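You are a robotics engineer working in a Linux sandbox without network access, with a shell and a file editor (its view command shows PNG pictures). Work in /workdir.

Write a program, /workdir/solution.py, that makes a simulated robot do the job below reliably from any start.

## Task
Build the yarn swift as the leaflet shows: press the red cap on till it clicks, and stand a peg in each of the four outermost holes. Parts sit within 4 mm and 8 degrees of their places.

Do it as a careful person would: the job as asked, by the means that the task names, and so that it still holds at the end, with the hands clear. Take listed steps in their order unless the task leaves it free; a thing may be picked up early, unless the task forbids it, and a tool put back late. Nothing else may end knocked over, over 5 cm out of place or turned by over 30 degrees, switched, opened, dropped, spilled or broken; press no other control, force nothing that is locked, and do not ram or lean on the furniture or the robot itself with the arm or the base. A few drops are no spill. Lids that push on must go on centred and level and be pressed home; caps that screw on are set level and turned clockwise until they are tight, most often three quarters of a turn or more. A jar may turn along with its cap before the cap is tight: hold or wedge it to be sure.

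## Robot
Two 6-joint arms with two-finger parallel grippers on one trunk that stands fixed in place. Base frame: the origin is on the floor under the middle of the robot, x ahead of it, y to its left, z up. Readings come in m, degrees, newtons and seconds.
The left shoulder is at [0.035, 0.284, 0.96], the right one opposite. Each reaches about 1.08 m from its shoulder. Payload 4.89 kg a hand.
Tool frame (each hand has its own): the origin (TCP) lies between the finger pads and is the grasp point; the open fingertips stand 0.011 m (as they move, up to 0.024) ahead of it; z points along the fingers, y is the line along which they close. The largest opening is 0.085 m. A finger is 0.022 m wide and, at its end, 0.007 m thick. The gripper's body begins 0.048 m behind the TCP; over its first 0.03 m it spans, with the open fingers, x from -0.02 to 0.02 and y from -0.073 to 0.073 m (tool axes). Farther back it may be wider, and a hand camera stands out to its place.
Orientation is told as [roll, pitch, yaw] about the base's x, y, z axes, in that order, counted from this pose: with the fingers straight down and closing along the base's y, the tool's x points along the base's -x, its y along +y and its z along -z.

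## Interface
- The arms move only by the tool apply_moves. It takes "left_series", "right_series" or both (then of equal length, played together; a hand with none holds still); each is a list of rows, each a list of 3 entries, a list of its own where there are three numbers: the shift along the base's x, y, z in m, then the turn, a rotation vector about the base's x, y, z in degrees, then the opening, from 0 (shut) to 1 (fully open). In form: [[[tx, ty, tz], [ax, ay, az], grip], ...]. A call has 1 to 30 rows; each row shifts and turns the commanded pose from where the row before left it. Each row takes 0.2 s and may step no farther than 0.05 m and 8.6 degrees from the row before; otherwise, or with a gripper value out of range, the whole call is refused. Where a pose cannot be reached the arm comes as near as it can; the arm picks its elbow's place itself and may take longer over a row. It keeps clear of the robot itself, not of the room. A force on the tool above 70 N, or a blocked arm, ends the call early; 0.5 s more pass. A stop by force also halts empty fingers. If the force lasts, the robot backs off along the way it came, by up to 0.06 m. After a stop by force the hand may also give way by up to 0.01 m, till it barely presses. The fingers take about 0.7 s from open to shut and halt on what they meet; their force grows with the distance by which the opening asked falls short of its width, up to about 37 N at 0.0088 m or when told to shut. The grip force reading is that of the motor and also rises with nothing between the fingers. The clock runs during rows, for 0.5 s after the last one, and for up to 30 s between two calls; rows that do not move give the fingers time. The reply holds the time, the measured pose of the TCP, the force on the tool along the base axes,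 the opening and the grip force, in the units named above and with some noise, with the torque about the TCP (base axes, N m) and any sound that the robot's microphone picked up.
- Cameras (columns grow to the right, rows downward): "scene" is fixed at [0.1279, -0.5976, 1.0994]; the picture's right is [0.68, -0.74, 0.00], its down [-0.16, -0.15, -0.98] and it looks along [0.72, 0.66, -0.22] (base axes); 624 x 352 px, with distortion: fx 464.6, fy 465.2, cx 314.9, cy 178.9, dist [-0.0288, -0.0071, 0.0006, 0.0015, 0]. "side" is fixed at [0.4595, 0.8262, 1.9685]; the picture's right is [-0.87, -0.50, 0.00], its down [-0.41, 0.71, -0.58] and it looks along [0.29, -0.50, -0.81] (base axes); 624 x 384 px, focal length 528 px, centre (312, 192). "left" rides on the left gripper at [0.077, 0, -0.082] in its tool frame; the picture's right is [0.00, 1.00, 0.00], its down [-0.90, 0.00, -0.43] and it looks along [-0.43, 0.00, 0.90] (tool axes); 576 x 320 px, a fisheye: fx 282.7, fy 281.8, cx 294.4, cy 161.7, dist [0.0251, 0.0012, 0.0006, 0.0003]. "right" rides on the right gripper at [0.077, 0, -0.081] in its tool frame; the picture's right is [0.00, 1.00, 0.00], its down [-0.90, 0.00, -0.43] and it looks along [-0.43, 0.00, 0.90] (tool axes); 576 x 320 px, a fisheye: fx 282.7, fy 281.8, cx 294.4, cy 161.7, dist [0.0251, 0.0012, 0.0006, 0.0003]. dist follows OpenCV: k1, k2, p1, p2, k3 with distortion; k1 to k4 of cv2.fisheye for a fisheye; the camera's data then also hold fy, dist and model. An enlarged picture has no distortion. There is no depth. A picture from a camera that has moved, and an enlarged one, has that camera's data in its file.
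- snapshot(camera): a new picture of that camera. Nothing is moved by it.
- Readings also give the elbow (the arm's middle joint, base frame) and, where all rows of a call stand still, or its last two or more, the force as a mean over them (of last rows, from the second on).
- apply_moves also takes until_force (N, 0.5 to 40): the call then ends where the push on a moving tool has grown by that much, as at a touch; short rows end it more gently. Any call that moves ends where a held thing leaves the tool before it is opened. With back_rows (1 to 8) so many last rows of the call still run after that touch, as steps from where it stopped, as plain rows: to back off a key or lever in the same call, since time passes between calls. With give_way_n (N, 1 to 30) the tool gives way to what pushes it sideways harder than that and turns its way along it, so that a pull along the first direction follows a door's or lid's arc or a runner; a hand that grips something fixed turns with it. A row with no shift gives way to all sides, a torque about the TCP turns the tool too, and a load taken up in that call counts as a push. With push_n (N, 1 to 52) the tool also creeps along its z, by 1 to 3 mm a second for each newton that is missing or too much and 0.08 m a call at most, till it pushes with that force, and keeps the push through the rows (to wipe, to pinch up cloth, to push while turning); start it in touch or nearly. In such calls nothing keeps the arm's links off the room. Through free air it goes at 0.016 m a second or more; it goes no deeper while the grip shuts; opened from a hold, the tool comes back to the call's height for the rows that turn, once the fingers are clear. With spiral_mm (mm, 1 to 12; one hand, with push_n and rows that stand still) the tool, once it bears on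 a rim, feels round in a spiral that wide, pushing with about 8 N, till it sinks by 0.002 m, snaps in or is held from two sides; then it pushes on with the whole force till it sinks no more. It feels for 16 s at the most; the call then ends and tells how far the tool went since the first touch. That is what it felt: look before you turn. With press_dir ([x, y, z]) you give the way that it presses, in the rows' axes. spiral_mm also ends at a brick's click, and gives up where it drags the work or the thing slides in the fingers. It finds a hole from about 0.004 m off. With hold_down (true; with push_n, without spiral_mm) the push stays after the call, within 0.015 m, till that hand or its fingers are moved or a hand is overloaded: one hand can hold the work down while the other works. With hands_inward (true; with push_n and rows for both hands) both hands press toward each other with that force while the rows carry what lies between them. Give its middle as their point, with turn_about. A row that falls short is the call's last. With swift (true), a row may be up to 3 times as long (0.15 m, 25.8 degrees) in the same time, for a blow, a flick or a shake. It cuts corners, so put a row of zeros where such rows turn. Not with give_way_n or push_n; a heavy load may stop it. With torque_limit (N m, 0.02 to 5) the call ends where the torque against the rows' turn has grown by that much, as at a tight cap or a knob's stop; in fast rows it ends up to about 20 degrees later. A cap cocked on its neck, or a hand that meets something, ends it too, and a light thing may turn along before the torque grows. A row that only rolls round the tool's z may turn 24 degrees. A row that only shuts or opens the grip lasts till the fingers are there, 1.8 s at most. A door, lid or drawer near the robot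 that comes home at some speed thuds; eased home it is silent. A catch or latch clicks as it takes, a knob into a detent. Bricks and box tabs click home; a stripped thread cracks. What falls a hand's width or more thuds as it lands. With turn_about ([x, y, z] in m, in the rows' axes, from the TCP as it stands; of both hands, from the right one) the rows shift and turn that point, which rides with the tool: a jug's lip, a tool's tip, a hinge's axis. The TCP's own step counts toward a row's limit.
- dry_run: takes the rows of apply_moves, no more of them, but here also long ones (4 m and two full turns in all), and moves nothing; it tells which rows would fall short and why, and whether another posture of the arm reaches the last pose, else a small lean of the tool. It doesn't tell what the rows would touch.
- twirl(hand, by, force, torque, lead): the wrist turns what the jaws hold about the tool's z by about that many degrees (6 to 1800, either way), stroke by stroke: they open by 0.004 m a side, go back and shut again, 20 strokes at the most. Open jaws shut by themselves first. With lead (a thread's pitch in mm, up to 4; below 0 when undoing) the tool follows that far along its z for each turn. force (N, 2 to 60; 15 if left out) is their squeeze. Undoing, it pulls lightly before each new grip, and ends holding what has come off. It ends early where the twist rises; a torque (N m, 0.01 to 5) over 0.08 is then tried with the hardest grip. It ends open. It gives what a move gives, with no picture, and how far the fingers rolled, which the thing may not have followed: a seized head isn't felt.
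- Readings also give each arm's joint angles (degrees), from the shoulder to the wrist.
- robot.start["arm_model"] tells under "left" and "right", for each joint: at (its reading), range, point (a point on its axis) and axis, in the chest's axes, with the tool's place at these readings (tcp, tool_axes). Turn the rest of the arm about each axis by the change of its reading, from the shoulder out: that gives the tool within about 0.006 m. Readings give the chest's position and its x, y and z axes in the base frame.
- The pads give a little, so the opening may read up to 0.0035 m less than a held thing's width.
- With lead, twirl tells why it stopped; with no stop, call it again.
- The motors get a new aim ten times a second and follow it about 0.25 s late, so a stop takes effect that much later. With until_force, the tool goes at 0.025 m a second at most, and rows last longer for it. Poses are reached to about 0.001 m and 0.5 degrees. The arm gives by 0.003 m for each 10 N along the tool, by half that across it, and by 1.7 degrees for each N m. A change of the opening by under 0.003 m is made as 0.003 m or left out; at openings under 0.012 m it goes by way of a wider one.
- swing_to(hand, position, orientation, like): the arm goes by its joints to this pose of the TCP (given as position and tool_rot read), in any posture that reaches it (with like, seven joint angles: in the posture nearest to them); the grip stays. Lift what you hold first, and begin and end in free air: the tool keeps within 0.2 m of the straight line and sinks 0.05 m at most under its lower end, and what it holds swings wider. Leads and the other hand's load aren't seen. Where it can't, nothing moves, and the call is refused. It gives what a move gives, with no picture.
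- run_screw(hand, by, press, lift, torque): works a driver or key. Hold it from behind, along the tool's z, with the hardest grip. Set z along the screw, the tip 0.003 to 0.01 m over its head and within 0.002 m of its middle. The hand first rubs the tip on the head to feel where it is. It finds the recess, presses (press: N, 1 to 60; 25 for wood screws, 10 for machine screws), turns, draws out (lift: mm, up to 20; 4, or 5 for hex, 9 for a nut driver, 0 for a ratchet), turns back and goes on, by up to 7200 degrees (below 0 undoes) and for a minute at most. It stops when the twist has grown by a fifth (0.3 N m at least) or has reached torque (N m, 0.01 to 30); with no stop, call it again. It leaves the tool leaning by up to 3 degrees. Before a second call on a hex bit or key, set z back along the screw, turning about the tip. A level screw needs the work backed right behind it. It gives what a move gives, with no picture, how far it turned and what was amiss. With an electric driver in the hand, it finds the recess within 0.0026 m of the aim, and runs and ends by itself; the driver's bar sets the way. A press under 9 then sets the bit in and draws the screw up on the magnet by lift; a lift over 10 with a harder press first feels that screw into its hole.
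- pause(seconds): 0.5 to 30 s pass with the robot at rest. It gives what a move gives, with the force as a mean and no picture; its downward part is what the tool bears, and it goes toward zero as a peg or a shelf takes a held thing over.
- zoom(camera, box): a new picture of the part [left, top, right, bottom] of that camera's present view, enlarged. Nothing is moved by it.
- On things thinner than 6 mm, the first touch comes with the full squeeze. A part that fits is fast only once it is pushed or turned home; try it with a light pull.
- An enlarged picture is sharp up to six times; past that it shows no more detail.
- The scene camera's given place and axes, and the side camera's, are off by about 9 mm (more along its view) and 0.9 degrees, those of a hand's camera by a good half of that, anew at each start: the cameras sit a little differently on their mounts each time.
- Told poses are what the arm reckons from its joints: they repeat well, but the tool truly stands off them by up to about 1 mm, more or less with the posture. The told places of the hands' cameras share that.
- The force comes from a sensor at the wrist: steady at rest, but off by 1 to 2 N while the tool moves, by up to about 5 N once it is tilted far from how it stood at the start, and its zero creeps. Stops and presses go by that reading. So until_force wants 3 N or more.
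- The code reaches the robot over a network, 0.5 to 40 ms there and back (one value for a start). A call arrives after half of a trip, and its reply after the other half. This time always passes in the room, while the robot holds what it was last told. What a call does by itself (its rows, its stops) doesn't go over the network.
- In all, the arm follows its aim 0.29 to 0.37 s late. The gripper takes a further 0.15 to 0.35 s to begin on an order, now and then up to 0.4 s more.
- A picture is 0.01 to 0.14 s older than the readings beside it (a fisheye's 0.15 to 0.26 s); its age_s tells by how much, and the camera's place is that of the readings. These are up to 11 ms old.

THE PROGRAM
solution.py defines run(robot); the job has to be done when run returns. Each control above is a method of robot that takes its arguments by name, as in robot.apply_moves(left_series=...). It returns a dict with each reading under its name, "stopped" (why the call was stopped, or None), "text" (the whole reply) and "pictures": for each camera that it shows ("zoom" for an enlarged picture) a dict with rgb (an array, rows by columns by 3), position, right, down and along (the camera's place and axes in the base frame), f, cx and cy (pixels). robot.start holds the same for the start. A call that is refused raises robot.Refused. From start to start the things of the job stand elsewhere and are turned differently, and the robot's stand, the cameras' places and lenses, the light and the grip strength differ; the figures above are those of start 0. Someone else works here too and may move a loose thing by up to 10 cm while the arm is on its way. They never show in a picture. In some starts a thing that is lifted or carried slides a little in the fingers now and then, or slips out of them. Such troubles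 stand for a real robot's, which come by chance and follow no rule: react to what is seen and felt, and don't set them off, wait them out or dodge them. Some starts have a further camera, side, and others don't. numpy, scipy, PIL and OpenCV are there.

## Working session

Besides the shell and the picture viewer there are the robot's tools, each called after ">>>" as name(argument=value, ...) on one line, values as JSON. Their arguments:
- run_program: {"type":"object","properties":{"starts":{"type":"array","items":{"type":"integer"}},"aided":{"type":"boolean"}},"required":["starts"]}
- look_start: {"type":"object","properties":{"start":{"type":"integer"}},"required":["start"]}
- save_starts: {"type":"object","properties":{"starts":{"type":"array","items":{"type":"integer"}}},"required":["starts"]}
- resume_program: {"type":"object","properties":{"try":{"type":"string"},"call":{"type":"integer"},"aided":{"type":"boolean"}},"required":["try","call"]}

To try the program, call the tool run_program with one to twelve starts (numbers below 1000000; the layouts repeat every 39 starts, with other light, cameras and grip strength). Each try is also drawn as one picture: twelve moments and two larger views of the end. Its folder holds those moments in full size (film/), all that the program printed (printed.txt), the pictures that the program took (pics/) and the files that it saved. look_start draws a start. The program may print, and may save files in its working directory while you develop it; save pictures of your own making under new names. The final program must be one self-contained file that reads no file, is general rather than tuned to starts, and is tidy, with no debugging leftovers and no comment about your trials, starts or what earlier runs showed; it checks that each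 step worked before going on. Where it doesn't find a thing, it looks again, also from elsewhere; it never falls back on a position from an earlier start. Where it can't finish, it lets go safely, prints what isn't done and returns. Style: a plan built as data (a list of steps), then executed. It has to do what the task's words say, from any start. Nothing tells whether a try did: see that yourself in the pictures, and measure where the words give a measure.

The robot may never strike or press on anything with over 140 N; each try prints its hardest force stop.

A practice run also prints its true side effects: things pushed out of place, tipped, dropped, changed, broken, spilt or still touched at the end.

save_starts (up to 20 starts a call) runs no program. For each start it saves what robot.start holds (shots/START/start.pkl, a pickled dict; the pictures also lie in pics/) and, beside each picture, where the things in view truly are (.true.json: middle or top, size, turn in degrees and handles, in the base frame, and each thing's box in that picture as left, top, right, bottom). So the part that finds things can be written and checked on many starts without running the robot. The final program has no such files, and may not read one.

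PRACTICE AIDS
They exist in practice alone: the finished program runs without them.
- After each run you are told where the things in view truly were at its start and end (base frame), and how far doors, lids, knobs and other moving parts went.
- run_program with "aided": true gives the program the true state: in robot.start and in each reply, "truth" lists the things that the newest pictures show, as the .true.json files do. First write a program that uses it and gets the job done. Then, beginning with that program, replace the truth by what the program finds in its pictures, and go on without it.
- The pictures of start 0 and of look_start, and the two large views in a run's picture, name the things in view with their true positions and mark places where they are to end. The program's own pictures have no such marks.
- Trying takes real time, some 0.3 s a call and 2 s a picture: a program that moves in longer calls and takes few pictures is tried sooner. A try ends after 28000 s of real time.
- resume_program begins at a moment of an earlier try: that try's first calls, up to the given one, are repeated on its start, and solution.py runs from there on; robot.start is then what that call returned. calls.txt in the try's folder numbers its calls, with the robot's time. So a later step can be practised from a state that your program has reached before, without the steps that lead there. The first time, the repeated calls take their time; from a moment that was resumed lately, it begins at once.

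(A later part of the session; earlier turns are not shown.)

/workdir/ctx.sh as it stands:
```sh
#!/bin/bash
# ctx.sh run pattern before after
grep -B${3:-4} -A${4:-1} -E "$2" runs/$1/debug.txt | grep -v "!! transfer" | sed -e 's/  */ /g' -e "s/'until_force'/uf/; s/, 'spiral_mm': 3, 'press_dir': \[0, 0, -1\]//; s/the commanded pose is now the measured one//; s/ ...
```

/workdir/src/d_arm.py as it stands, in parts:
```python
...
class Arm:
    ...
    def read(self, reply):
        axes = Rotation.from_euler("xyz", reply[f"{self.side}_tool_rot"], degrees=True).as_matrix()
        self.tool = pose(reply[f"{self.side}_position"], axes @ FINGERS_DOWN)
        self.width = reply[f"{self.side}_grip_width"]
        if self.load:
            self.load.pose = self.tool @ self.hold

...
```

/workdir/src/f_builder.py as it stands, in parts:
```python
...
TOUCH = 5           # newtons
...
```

View /workdir/runs/011_start2/film.png

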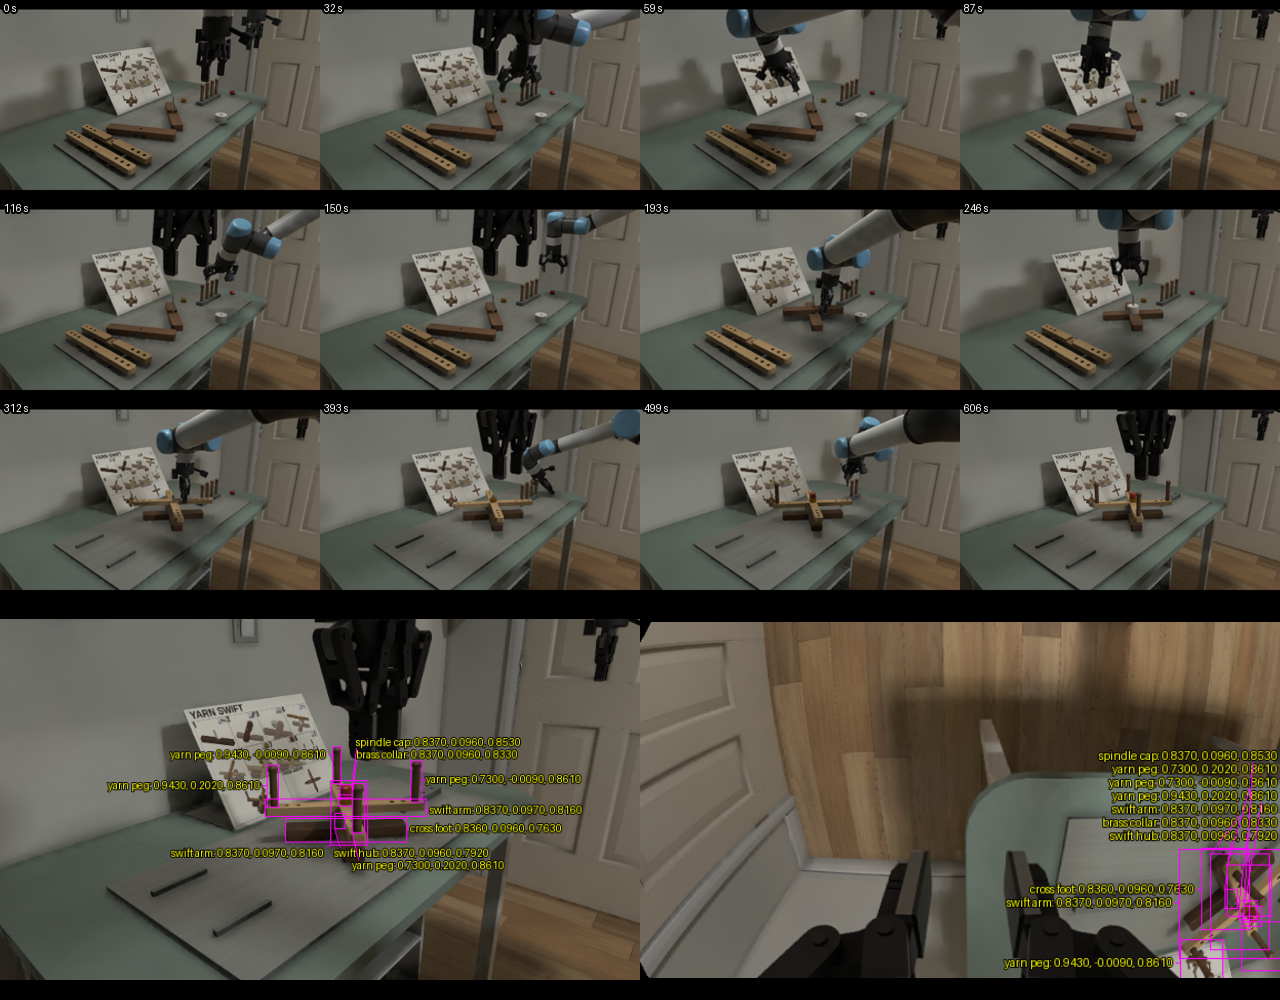

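```bash
cd /workdir; for s in 0 2 3 5 6 7; do echo "== $s"; awk '/TRANSFER peg/{f=1} f' runs/011_start$s/debug.txt | python3 -c "
import sys,re
L=sys.stdin.read().split('\n'); out=[]
for i,l in enumerate(L):
    m=re.search(r'LOWER_ARM \[\d+, \d+\].*?yaw (\S+)',l)
    if m: out.append('\n   arm yaw '+m[1])
    if ' LOWER [' in l:
        t=[float(x) for x in re.search(r'LOWER \[(.*?)\]',l)[1].split()]; k=L[i+2]; p=[float(x) for x in re.search(r'\} \[(.*?)\]',k)[1].split()]
        h=L[i-3]; d=re.search(r' d \[(.*?)\]',h)[1]; s=L[i-1]; sd=re.search(r'sup (\S+).* d \[(.*?)\] \[(.*?)\]',s)
        out.append(f' left {p[2]-t[2]:.1f} F '+re.search(r'F (\[.*?\])',k)[1]+(' TOUCH' if 'TOUCH' in k else '')+' hold d '+' '.join(d.split())+' | sup '+sd[1]+' '+' '.join(sd[2].split()))
print(''.join(out)[1:])"; done; ./ctx.sh 011_start0 'push_n' 2 3 200 | head -7; grep -h "heard" runs/011_start*/debug.txt | grep -o "heard: [a-z, ]*" | sort | uniq -c
```

```text
== 0
   arm yaw -43.7
   arm yaw -43.8 left -2.5 F [-0.1, -1.3, -0.7] hold d 0.24 -0.21 0.28 | sup 0.99 -0.31 -0.24 -0.1
   arm yaw -44.0 left -2.6 F [0.7, 3.0, 0.9] hold d 0.27 -1.13 0.28 | sup 0.97 -0.39 -0.82 -0.32
   arm yaw -44.1
   arm yaw -44.0 left -1.4 F [0.4, 2.6, 1.5] hold d 0.38 -1.15 0.29 | sup 0.93 0.48 0.14 0.09
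   arm yaw -44.0 left -2.7 F [1.0, -0.2, -0.4] hold d -0.77 -0.44 0.1 | sup 0.98 -0.42 0.1 -0.47
== 2
   arm yaw -44.4 left -2.2 F [-1.0, 0.0, 0.9] hold d -0.99 -0.98 -0.08 | sup 0.95 -0.54 -0.83 0.16
   arm yaw -44.5 left -2.1 F [-1.4, -1.3, 1.0] hold d -0.53 -0.64 0.3 | sup 0.98 0.38 -0.71 -0.22
   arm yaw -44.7 left -1.9 F [-0.2, 0.9, 3.0] hold d 0.17 0.78 0.31 | sup 0.84 -0.81 0.67 -0.15
   arm yaw -44.6 left -2.3 F [-2.3, -0.6, 0.6] hold d -0.48 -0.66 0.45 | sup 0.94 -0.28 -0.22 -0.17
== 3
   arm yaw -45.2 left -2.1 F [-0.4, -2.0, 0.7] hold d -0.46 -0.6 0.26 | sup 0.89 -0.19 0.28 0.03
   arm yaw -45.4 left -2.5 F [1.3, -0.8, 0.6] hold d -0.26 0.85 0.11 | sup 0.75 -0.27 0.7 -0.08
   arm yaw -46.2 left -2.2 F [1.3, -0.1, 0.9] hold d -0.54 0.69 -0.49 | sup 0.80 -0.03 -0.02 -0.04
   arm yaw -46.3 left -1.9 F [1.3, -1.5, 1.1] hold d 0.15 0.41 0.15 | sup 0.90 0.12 -0.18 -0.09
== 5
   arm yaw -44.2 left -2.4 F [-1.1, 0.5, -0.4] hold d -0.9 -0.53 0.24 | sup 0.79 -0.31 -0.47 -0.15
   arm yaw -43.4 left -1.9 F [1.2, -1.0, 1.5] hold d 0.09 0.88 0.29 | sup 0.70 0.24 -1.11 0.01
   arm yaw -43.1 left -2.3 F [0.2, -0.5, 2.2] hold d -0.01 0.74 0.44 | sup 0.92 -0.06 -0.5 0.01
   arm yaw -43.3 left -1.8 F [-1.6, 0.1, -0.3] hold d 0.22 -0.33 0.7 | sup 0.83 -0.5 0. -0.18
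== 6
   arm yaw -45.1 left -2.5 F [0.4, 0.7, 0.6] hold d 0.25 0.43 -0.01 | sup 0.90 -0.33 0.37 -0.1
   arm yaw -45.2 left -2.1 F [2.1, 0.5, -0.5] hold d 0.38 -0.16 -0.06 | sup 0.89 -0.69 0.43 -0.16
   arm yaw -45.7 left -2.4 F [1.8, 1.2, -0.4] hold d 0.35 -0.14 0.17 | sup 0.81 0.07 -0.76 0.1
   arm yaw -45.1 left -1.8 F [0.8, -0.1, -0.1] hold d 0.14 0.41 0.44 | sup 0.89 -0.17 -0.22 -0.23
   arm yaw -45.5 left -2.9 F [1.5, 0.2, 0.7] hold d 0.01 0.16 0.14 | sup 0.93 -0.38 -0.15 -0.11
== 7
   arm yaw -45.0 left -2.0 F [0.6, 1.6, 0.9] hold d 0.44 -0.97 0.57 | sup 0.84 -0.55 -0.2 -0.23
   arm yaw -44.8 left -1.6 F [1.0, 2.1, 0.8] hold d -0.8 0.61 0.08 | sup 0.89 -1.01 -0.6 -0.39
   arm yaw -44.9 left -1.9 F [-1.0, 2.7, 0.4] hold d -0.1 0.6 0.51 | sup 0.93 0.07 0.02 -0.04
   arm yaw -44.9 left -1.1 F [0.7, 1.8, 1.1] hold d -0.24 -0.61 0.51 | sup 0.95 -0.04 -0.03 -0.21
[ 179.6 #87] move left 4 {uf: 5} [853.3 65. 895.6] F [0.0, 0.2, -1.4] T [-0.08, 0.06, 0.01] w 0.044 []
[ 182.5 #88] move left 30 {uf: 5} [854. 64.9 873.3] F [1.1, -0.5, -2.3] T [-0.03, 0.24, 0.0] w 0.044 ['stop 12 (left hand): TOUCH']
[ 197.0 #89] move left 1 {'push_n': 8} [851.9 63.6 793.6] F [1.2, 0.3, -1.1] T [-0.04, -0.03, -0.09] w 0.044 ['the left tool went since the first touch: [-0.0018, -0.0008, -0.0039]']
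[ 199.1 #90] move left 7 {uf: 5} [851.9 63.7 786.5] F [0.1, 0.5, -0.2] T [0.0, -0.15, -0.09] w 0.044 ['stop 7 (left hand): TOUCH']
[ 199.1 #90] -> lower True
[ 200.4 #91] move left 1 {} [852.1 63.8 786.5] F [-0.1, 0.1, 0.2] T [0.0, -0.04, -0.01] w 0.0584 []
--
      1 heard: pop
      3 heard: snap
      3 heard: thud
```

```bash
cd /workdir && wc -l src/*.py && cat src/a_geometry.py src/b_vision.py
```

```text
  258 src/a_geometry.py
  255 src/b_vision.py
   89 src/c_survey.py
  165 src/d_arm.py
  101 src/e_kit.py
  523 src/f_builder.py
   69 src/z_debug.py
 1460 total
"""Builds the yarn swift: stacks the parts on the spindle, clicks the cap on, stands the pegs.

Every part is found by its colour, measured by fitting its edges in enlarged hand-camera
pictures, measured again in the fingers, and checked once it is in its place.
Lengths are in metres, angles in degrees, poses are 4 x 4 matrices in the base frame.
"""
from contextlib import suppress
from copy import copy
from dataclasses import dataclass, field
from functools import lru_cache
from itertools import product

import cv2
import numpy as np
from scipy import ndimage
from scipy.spatial.transform import Rotation

MM = 0.001
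UP = np.array([0.0, 0.0, 1.0])
FINGERS_DOWN = np.diag([-1.0, 1.0, -1.0])


# ---------------------------------------------------------------- poses

def pose(position=(0, 0, 0), axes=np.eye(3)):
    result = np.eye(4)
    result[:3, :3], result[:3, 3] = axes, position
    return result


def turn(vector):
    return Rotation.from_rotvec(vector, degrees=True).as_matrix()


def turn_between(start, end):
    return Rotation.from_matrix(end[:3, :3] @ start[:3, :3].T).as_rotvec(degrees=True)


def inverse(frame):
    return pose(-frame[:3, :3].T @ frame[:3, 3], frame[:3, :3].T)


def carry(frame, points):
    return np.asarray(points) @ frame[:3, :3].T + frame[:3, 3]


def raised(frames, height):
    return pose(UP * height) @ frames


def nudged(frame, change, axes=np.eye(3)):
    """The frame shifted (mm) and turned about its origin (degrees) along the given axes."""
    return pose(frame[:3, 3] + axes @ change[:3] * MM, turn(axes @ change[3:]) @ frame[:3, :3])


def change_between(start, end, axes):
    return np.r_[(end - start)[:3, 3] @ axes / MM, turn_between(start, end) @ axes]


def between(start, end, share):
    return pose(start[:3, 3] + share * (end - start)[:3, 3], turn(share * turn_between(start, end)) @ start[:3, :3])


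def level(position, yaw=0.0):
    return pose(position, turn(UP * yaw))


def tool_axes(yaw, lean):
    """Fingers leaning towards the yaw; a positive lean lowers the hand camera."""
    return turn(UP * yaw) @ turn([0, -lean, 0]) @ FINGERS_DOWN


def unit(vectors):
    vectors = np.asarray(vectors, float)
    return vectors / np.maximum(np.linalg.norm(vectors, axis=-1, keepdims=True), 1e-12)


def dot(first, second):
    return np.sum(first * second, -1)


def heading(vector):
    return np.degrees(np.arctan2(vector[1], vector[0]))


def tilt(frame):
    return np.degrees(np.arccos(np.clip(frame[2, 2], -1, 1)))


def wrapped(angle, period=360.0):
    return (angle + period / 2) % period - period / 2


def apart(first, second):
    return np.linalg.norm(first[:3, 3] - second[:3, 3])


def line(start, end, spacing):
    """Evenly spread points between two points, the ends left out."""
    start, end = np.asarray(start, float), np.asarray(end, float)
    count = max(1, int(np.linalg.norm(end - start) / spacing))
    return start + ((np.arange(count) + 0.5) / count)[:, None] * (end - start)


# ---------------------------------------------------------------- shapes

def edge_rows(points, tangents, first, second):
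    """Edge samples: point, tangent and the normals of the two faces that meet there."""
    return np.stack(np.broadcast_arrays(points, unit(tangents), unit(first), unit(second)), 1)


def spokes(count):
    angles = np.arange(count) * 2 * np.pi / count
    return np.stack([np.cos(angles), np.sin(angles), np.zeros(count)], 1)


def hole_rim(centre, radius, normal):
    out = spokes(28)
    return edge_rows(centre + radius * out, np.cross(UP, out), normal, normal)


def prism_edges(corners, bottom, top, spacing):
    corners = np.array([[x, y, 0.0] for x, y in corners])
    sides = np.roll(corners, -1, 0) - corners
    normals = np.cross(sides, UP)
    rows = []
    for corner, side, normal, before in zip(corners, sides, normals, np.roll(normals, 1, 0)):
        along = line(corner, corner + side, spacing)
        rows += [edge_rows(along + top * UP, side, UP, normal),
                 edge_rows(along + bottom * UP, side, -UP, normal),
                 edge_rows(line(corner + bottom * UP, corner + top * UP, spacing), UP, before, normal)]
    return np.concatenate(rows)


def outside_distance(across, along):
    return np.hypot(np.maximum(across, 0), np.maximum(along, 0)) + np.minimum(np.maximum(across, along), 0)


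class Block:
    """A plain box round its origin."""

    def __init__(self, length, width, height):
        self.length, self.width, self.height = length, width, height
        corners = np.array([(1, -1), (1, 1), (-1, 1), (-1, -1)]) * [length / 2, width / 2]
        self.edges = prism_edges(corners, -height / 2, height / 2, 8 * MM)

    def distance(self, points):
        over = np.abs(points) - np.array([self.length, self.width, self.height]) / 2
        return outside_distance(outside_distance(over[..., 0], over[..., 1]), over[..., 2])


class Round:
    """A turned part round its middle; the profile lists (radius, height) in mm from the bottom up."""

    def __init__(self, profile, bores=(0, 0)):
        profile = np.array(profile, float) * MM
        self.height = profile[-1, 1]
        self.radii, self.levels = profile[:, 0], profile[:, 1] - self.height / 2
        self.length = self.width = 2 * self.radii.max()
        out = spokes(60)
        round_about = np.cross(UP, out)
        steps = np.diff(profile, axis=0)
        normals = [-UP] + [rise * out - flare * UP for flare, rise in steps] + [UP]
        rings = [radius * out + height * UP for radius, height in zip(self.radii, self.levels)]
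        rows = []
        for index, ring in enumerate(rings):
            below, above = unit(normals[index]), unit(normals[index + 1])
            if np.sum(np.cross(above, below) * round_about) > 0:
                rows.append(edge_rows(ring, round_about, below, above)[::1 if self.radii[index] > 7 * MM else 3])
        ahead, behind = turn(UP * 3), turn(UP * -3)
        for low, high, normal, step in zip(rings, rings[1:], normals[1:], steps):
            if step[1] > MM:
                for share in line([0], [1], 1.5 * MM / np.hypot(*step)):
                    rows.append(edge_rows(low + share * (high - low), high - low, normal @ ahead, normal @ behind))
        for bore, side in zip(bores, (-1, 1)):
            if bore:
                rows.append(hole_rim(side * UP * self.height / 2, bore * MM / 2, side * UP))
        self.edges = np.concatenate(rows)

    def distance(self, points):
        radius = np.interp(points[..., 2], self.levels, self.radii)
        return outside_distance(np.hypot(points[..., 0], points[..., 1]) - radius,
                                np.abs(points[..., 2]) - self.height / 2)


class Bar:
    """A bar along x with cut corners and a half-lap notch on its top (side 1) or bottom (side -1)."""

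    def __init__(self, size, corner, notch, side, holes=(), bore=0, spindle=None):
        self.length, self.width, self.height = np.array(size) * MM
        self.corner, self.notch, self.side, self.spindle = corner * MM, notch * MM, side, spindle
        x, y, z, n, c = self.length / 2, self.width / 2, self.height / 2, self.notch / 2, self.corner
        end = np.array([(n, -y), (x - c, -y), (x, c - y), (x, y - c), (x - c, y), (n, y)])
        middle = [(n, -y), (n, y), (-n, y), (-n, -y)]
        rows = np.concatenate([prism_edges(end, -z, z, 2.5 * MM), prism_edges(-end, -z, z, 2.5 * MM),
                               prism_edges(middle, *sorted((0, -side * z)), 2.5 * MM)])
        probe = 0.3 * MM * (rows[:, 2] - rows[:, 3])
        rows = [rows[(self.wood(rows[:, 0] + probe) > 0) & (self.wood(rows[:, 0] - probe) > 0)]]
        for face in (UP, -UP):
            for offset, diameter in holes:
                rows += [hole_rim(face * z + [way * offset * MM, 0, 0], diameter * MM / 2, face) for way in (1, -1)]
            if bore:
                rows.append(hole_rim(face * z * (face[2] != side), bore * MM / 2, face))
        if spindle:
            rows.append(spindle.edges + np.array([UP * spindle.height / 2, 0 * UP, 0 * UP, 0 * UP]))
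        self.edges = np.concatenate(rows)

    def waist(self):
        """The same bar with only the edges about its notch."""
        waist = copy(self)
        waist.edges = self.edges[np.abs(self.edges[:, 0, 0]) < self.notch / 2 + MM]
        return waist

    def wood(self, points):
        x, y = np.abs(points[..., 0]) - self.length / 2, np.abs(points[..., 1]) - self.width / 2
        plan = np.maximum(outside_distance(x, y), (x + y + self.corner) / np.sqrt(2))
        notch = np.maximum(np.abs(points[..., 0]) - self.notch / 2, -self.side * points[..., 2])
        return np.maximum(outside_distance(plan, np.abs(points[..., 2]) - self.height / 2), -notch)

    def distance(self, points):
        if not self.spindle:
            return self.wood(points)
        return np.minimum(self.wood(points), self.spindle.distance(points - UP * self.spindle.height / 2))


@dataclass(eq=False)
class Thing:
    shape: object
    pose: np.ndarray = None

    def distance(self, points):
        return self.shape.distance(carry(inverse(self.pose), points))

    def outline(self):
        return carry(self.pose, self.shape.edges[:, 0])


def fingertip_reach(width):
    """How far the fingertips stand ahead of the TCP at this opening."""
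    return np.sqrt(0.0571 ** 2 - (width / 2 - 0.0049) ** 2) - 0.0320


@lru_cache
def gripper_balls(width):
    """The gripper as rows of (x, y, z, radius) in its tool frame."""
    gap, tip = width / 2 / MM, fingertip_reach(width) / MM
    finger = [(x, gap + 3.5, tip - z, 3.5) for x in (-7.5, -2.5, 2.5, 7.5) for z in np.arange(3.5, 35, 6)]
    finger += [(x, gap + y, tip, 0) for x in (-11, 11) for y in (0, 7)]
    finger += [(x, gap + 9, tip - z, 4.5) for x in (-5, 5) for z in (10, 18, 26, 34)]
    finger += [(x, y, z, 7.5) for x in (-6, 6)
               for y, z in np.linspace((gap + 22, tip - 48), (56.5 + gap / 8, -62 - gap * 0.58), 6)]
    finger += [(x, y, z, 6) for x in (-13, 0, 13) for y, z in np.linspace((gap + 7, tip - 42), (13, -77), 6)]
    finger += [(0, 8, -59, 11), (0, 16, -72, 16), (0, 25, -85, 18)]
    balls = finger + [(x, -y, z, r) for x, y, z, r in finger]
    balls += [(x, y, -108, 8) for x, y, _ in 30 * spokes(14)]
    balls += [(0, 0, z, 42) for z in (-142, -175, -208, -242)]
    balls += [(80, 0, -99, 21), (55, 0, -113, 9), (-42, 0, -95, 19), (-42, 0, -110, 19)]
    return np.array(balls) * MM


# ---------------------------------------------------------------- pictures and edge fitting

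VIEW_SPREAD = (0.8, 0.8, 0.8, 0.25, 0.25, 0.25)     # by how much views from different postures may disagree


def sample(image, pixels):
    """Bilinear samples of an image at pixels of shape (rows, columns, 2)."""
    pixels = pixels.astype(np.float32)
    return cv2.remap(image, pixels[..., 0], pixels[..., 1], cv2.INTER_LINEAR)


def told_frame(picture):
    axes = np.stack([picture["right"], picture["down"], picture["along"]], 1)
    return pose(picture["position"], Rotation.from_matrix(axes).as_matrix())


def to_pixels(lens, points):
    """Pixels of points that are given in the camera's axes."""
    x, y, z = np.moveaxis(points, -1, 0)
    if lens.get("model") == "fisheye":
        radius = np.maximum(np.hypot(x, y), 1e-9)
        angle = np.arctan2(radius, z)
        scale = angle * np.polyval([*lens["dist"][::-1], 1], np.minimum(angle, 1.6) ** 2) / radius
    else:
        scale = 1 / np.maximum(z, 1e-3)
    return np.stack([lens["f"] * x * scale + lens["cx"], lens.get("fy", lens["f"]) * y * scale + lens["cy"]], -1) - 0.5


class Sight:
    """What a hand camera can see; `mount` is where that camera truly sits against its told place."""

    def __init__(self, lens, told, mount, tool, width, load):
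        self.lens, self.told, self.mount, self.load = lens, told, mount, load
        self.size = np.array(lens["rgb"].shape[1::-1])
        balls = gripper_balls(width)
        balls = balls[balls[:, 2] > -0.08]
        self.fingers, self.finger_radii = carry(tool, balls[:, :3]), balls[:, 3] + 2 * MM

    @property
    def frame(self):
        return self.told @ self.mount

    @property
    def eye(self):
        return self.frame[:3, 3]

    def pixels(self, points):
        return to_pixels(self.lens, carry(inverse(self.frame), points))

    def pixels_per_mm(self, point):
        return self.lens["f"] * MM / np.linalg.norm(point - self.eye)

    def frames(self, pixels, margin=3):
        return np.all((pixels > margin) & (pixels < self.size - 1 - margin), -1)

    def shows(self, points, thing, others):
        """Which of a thing's points are in the picture and hidden neither by the fingers, their load, nor a thing."""
        ranges = np.linalg.norm(points - self.eye, axis=1)
        rays = (points - self.eye) / ranges[:, None]
        fingers = self.fingers - self.eye
        along = rays @ fingers.T
        grazed = (fingers ** 2).sum(1) - along ** 2 < self.finger_radii ** 2
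        shown = self.frames(self.pixels(points)) & ~np.any(grazed & (along < ranges[:, None] + 2 * MM), 1)
        steps = np.minimum(np.r_[1, 2, 3.5, 5:80:3, 80:330:7] * MM, ranges[shown, None])
        path = points[shown, None] - steps[..., None] * rays[shown, None]
        clear = np.ones(len(path), bool)
        load = [self.load] if self.load and self.load.shape is not thing.shape else []
        for body in (thing, *others, *load):
            if len(path) and body.distance(path[::5, ::4]).min() < 0.025:
                clear &= body.distance(path).min(1) > -0.3 * MM
        shown[shown] = clear
        return shown

    def facing(self, thing):
        """The thing's edge samples that face the camera, and which of them belong to an outline."""
        rows = thing.shape.edges
        sight = carry(inverse(thing.pose), self.eye) - rows[:, 0]
        first, second = (np.sum(rows[:, column] * unit(sight), 1) for column in (2, 3))
        fold = np.sum(rows[:, 2] * rows[:, 3], 1)
        outline = (first * second < 0) | ((fold > 0.9999) & (first > 0.15))
        wanted = outline | ((fold < 0.8) & (first > 0) & (second > 0))
        return rows[wanted], outline[wanted]

    def edges(self, thing, others):
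        """Of the edge samples that face the camera, those that nothing hides."""
        rows, outline = self.facing(thing)
        shown = self.shows(carry(thing.pose, rows[:, 0]), thing, others)
        return rows[shown], outline[shown]

    def trace(self, frame, rows):
        """Pixels of edge samples and the edges' normals there."""
        pixels = self.pixels(carry(frame, rows[:, 0]))
        along = unit(self.pixels(carry(frame, rows[:, 0] + 0.1 * MM * rows[:, 1])) - pixels)
        return pixels, along[:, ::-1] * [1, -1]


class View(Sight):
    """A picture of a hand camera, prepared for finding edges."""

    def __init__(self, picture, *hand):
        super().__init__(picture, told_frame(picture), *hand)
        self.rgb = cv2.GaussianBlur(picture["rgb"].astype(np.float32), (0, 0), 1.0)
        self.slopes = [cv2.Sobel(self.rgb, -1, *order, scale=1 / 8) for order in ((1, 0), (0, 1))]
        self.steepness = np.sqrt(sum((slope ** 2).sum(2) for slope in self.slopes))
        self.faint = max(1.0, 2.5 * np.median(self.steepness))

    def nearest_edges(self, pixels, normals, reach):
        """For each sample the offset to the likeliest edge along its normal, and how clear that edge is."""
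        offsets = np.arange(-reach - 1, reach + 1.1, 0.5)
        probes = pixels[:, None] + offsets[:, None] * normals[:, None]
        across, down = (sample(slope, probes) for slope in self.slopes)
        nx, ny = normals[:, None, :1], normals[:, None, 1:]
        rise = np.linalg.norm(across * nx + down * ny, axis=2)
        skew = np.linalg.norm(across * ny - down * nx, axis=2)
        left, middle, right = rise[:, :-4], rise[:, 2:-2], rise[:, 4:]
        peak = (middle >= rise[:, 1:-3]) & (middle > rise[:, 3:-1]) & (middle > self.faint)
        peak &= middle > 1.5 * skew[:, 2:-2]
        clarity = peak * middle / (middle + 2 * self.faint)
        best = np.argmax(clarity * np.exp(-(offsets[2:-2] / reach) ** 2), 1)
        left, middle, right, clarity = (a[np.arange(len(best)), best] for a in (left, middle, right, clarity))
        fraction = np.clip((right - left) / np.maximum(2 * (2 * middle - left - right), 1e-6), -0.5, 0.5)
        return offsets[2:-2][best] + fraction, clarity

    def edge_directions(self, blur):
        """A blurred map of the doubled angle of the picture's edges."""
        across, down = self.slopes
        doubled = np.dstack([(across ** 2 - down ** 2).sum(2), 2 * (across * down).sum(2)])
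        return cv2.GaussianBlur(doubled / (self.steepness ** 2 + (2 * self.faint) ** 2)[..., None], (0, 0), blur)


@dataclass
class Fit:
    pose: np.ndarray
    support: float
    matches: list = field(default_factory=list)


def sweep(views, thing, others, spread, axes):
    """The pose within the spread whose edges lie best on the pictures' edges, by a narrowing random search."""
    traced, rng = [], np.random.default_rng(0)
    for view in views:
        rows, outline = view.edges(thing, others)
        keep = rng.permutation(len(rows))[:160]
        if len(keep):
            nx, ny = view.trace(thing.pose, rows[keep])[1].T
            doubled = np.stack([nx * nx - ny * ny, 2 * nx * ny], 1) * (0.5 + 0.5 * outline[keep, None])
            traced.append((view, rows[keep, 0] @ thing.pose[:3, :3].T, doubled))
    if not traced:
        return thing.pose
    changes = rng.normal(size=(1500, 6)) * spread
    changes[0] = 0
    for share in (0.3, 0.18, 0.1, 0.05):
        turns = Rotation.from_rotvec(changes[:, 3:] @ axes.T, degrees=True).as_matrix()
        origins = thing.pose[:3, 3] + changes[:, :3] @ axes.T * MM
        scores = 0
        for view, points, doubled in traced:
            blur = np.clip(share * spread[:3].max() * view.pixels_per_mm(thing.pose[:3, 3]) * 0.6, 1.5, 12)
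            pixels = view.pixels(points @ turns.transpose(0, 2, 1) + origins[:, None])
            scores = scores + np.sum(sample(view.edge_directions(blur), pixels) * doubled, (1, 2))
        best = changes[np.argsort(-scores)[:30]]
        changes = np.r_[best, best[rng.integers(30, size=700)] + rng.normal(size=(700, 6)) * spread * share]
    return nudged(thing.pose, best[0], axes)


def match_edges(views, thing, others, reach):
    """Pairs the thing's edge samples with picture edges within reach (mm); also the share that lies on one."""
    matches, found, expected = [], 0.0, 0.0
    for view in views:
        rows, outline = view.edges(thing, others)
        if len(rows):
            pixels, normals = view.trace(thing.pose, rows)
            scale = view.pixels_per_mm(thing.pose[:3, 3])
            offsets, clarity = view.nearest_edges(pixels, normals, max(2, round(reach * scale)))
            on_edge = (clarity > 0) & (np.abs(offsets) < 0.8 + 0.15 * scale)
            found += np.sum(on_edge * (0.3 + 0.7 * outline))
            expected += np.sum(0.3 + 0.7 * outline)
            matches.append((view, rows[:, 0], pixels + offsets[:, None] * normals, normals, clarity))
    return matches, found / max(expected, 40)


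def misfit(matches, frame):
    return np.concatenate([np.sum((view.pixels(carry(frame, points)) - pixels) * normals, 1)
                           for view, points, pixels, normals, _ in matches])


def settle(errors_of, matches, start, spread, slack):
    """Robust least squares for a change that is expected within the spread; slack is in pixels."""
    change = np.array(start, float)
    clarity = np.concatenate([match[4] for match in matches])
    for _ in range(4):
        errors = errors_of(change)
        slopes = np.stack([(errors_of(change + 0.01 * step) - errors) / 0.01 for step in np.eye(len(change))], 1)
        weights = clarity / (1 + (errors / slack) ** 2) ** 2 / slack ** 2 * min(1, 60 * len(matches) / len(errors))
        change -= np.linalg.solve(slopes.T @ (slopes * weights[:, None]) + np.diag(spread ** -2.0),
                                  slopes.T @ (weights * errors) + change / spread ** 2)
    return change


def polish(views, thing, others, spread, axes, expected):
    """Moves the thing onto the pictures' edges, holding it to the expected pose as the spread says."""
    change = change_between(expected, thing.pose, axes)
    scale = max(view.pixels_per_mm(expected[:3, 3]) for view in views)
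    for reach in (1.6, 1.0, 0.6, 0.4):
        matches, _ = match_edges(views, thing, others, reach)
        if not matches:
            return Fit(expected, 0.0)
        change = settle(lambda c: misfit(matches, nudged(expected, c, axes)), matches, change, spread,
                        max(0.8, 0.4 * reach * scale))
        thing.pose = nudged(expected, change, axes)
    matches, support = match_edges(views, thing, others, 0.4)
    return Fit(thing.pose, support, matches)


def fit(views, shape, guess, spread, others=(), axes=np.eye(3)):
    """The best fitting pose of a shape near the guess; spread is in mm and degrees along the axes."""
    spread = np.array(spread, float)
    starts = (guess, sweep(views, Thing(shape, guess), others, spread, axes))
    best = max((polish(views, Thing(shape, start), others, spread, axes, guess) for start in starts),
               key=lambda candidate: candidate.support)
    if len(views) == 1 or best.support < 0.25:
        return best
    singles = [fit([view], shape, best.pose, VIEW_SPREAD, others) for view in views]
    singles = [single for single in singles if single.matches]
    matches = [single.matches[0] for single in singles]
    change = settle(lambda c: misfit(matches, nudged(guess, c, axes)), matches, change_between(guess, best.pose, axes),
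                    spread, 3 * views[0].pixels_per_mm(guess[:3, 3]))
    support = np.average([single.support for single in singles], weights=[len(match[1]) for match in matches])
    return Fit(nudged(guess, change, axes), support, matches)


def calibrate(views, thing, others):
    """Corrects the views' common camera mount, and the thing's pose, so that all the views agree."""
    mount, told_mount, expected = views[0].mount, views[0].mount.copy(), thing.pose
    fits = [fit([view], thing.shape, expected, (7, 7, 5, 0.7, 0.7, 3), others) for view in views]
    good = [(view, single) for view, single in zip(views, fits) if single.support > 0.45]
    if len(good) < 3:
        return 0.0
    views = [view for view, _ in good]
    matches = [match for _, single in good for match in single.matches]

    def errors_of(change):
        mount[:] = told_mount @ nudged(np.eye(4), change[6:])
        return misfit(matches, nudged(expected, change[:6]))

    spread = np.array([20, 20, 20, 0.15, 0.15, 10, 6, 6, 6, 0.6, 0.6, 0.6])
    change, support = np.zeros(12), 0.0
    for slack in (40, 10, 3, 1.5, 1.0):
        change = settle(errors_of, matches, change, spread, slack)
        errors_of(change)
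        thing.pose = nudged(expected, change[:6])
        if slack < 5:
            matches, support = match_edges(views, thing, others, 1.0)
    return support
```

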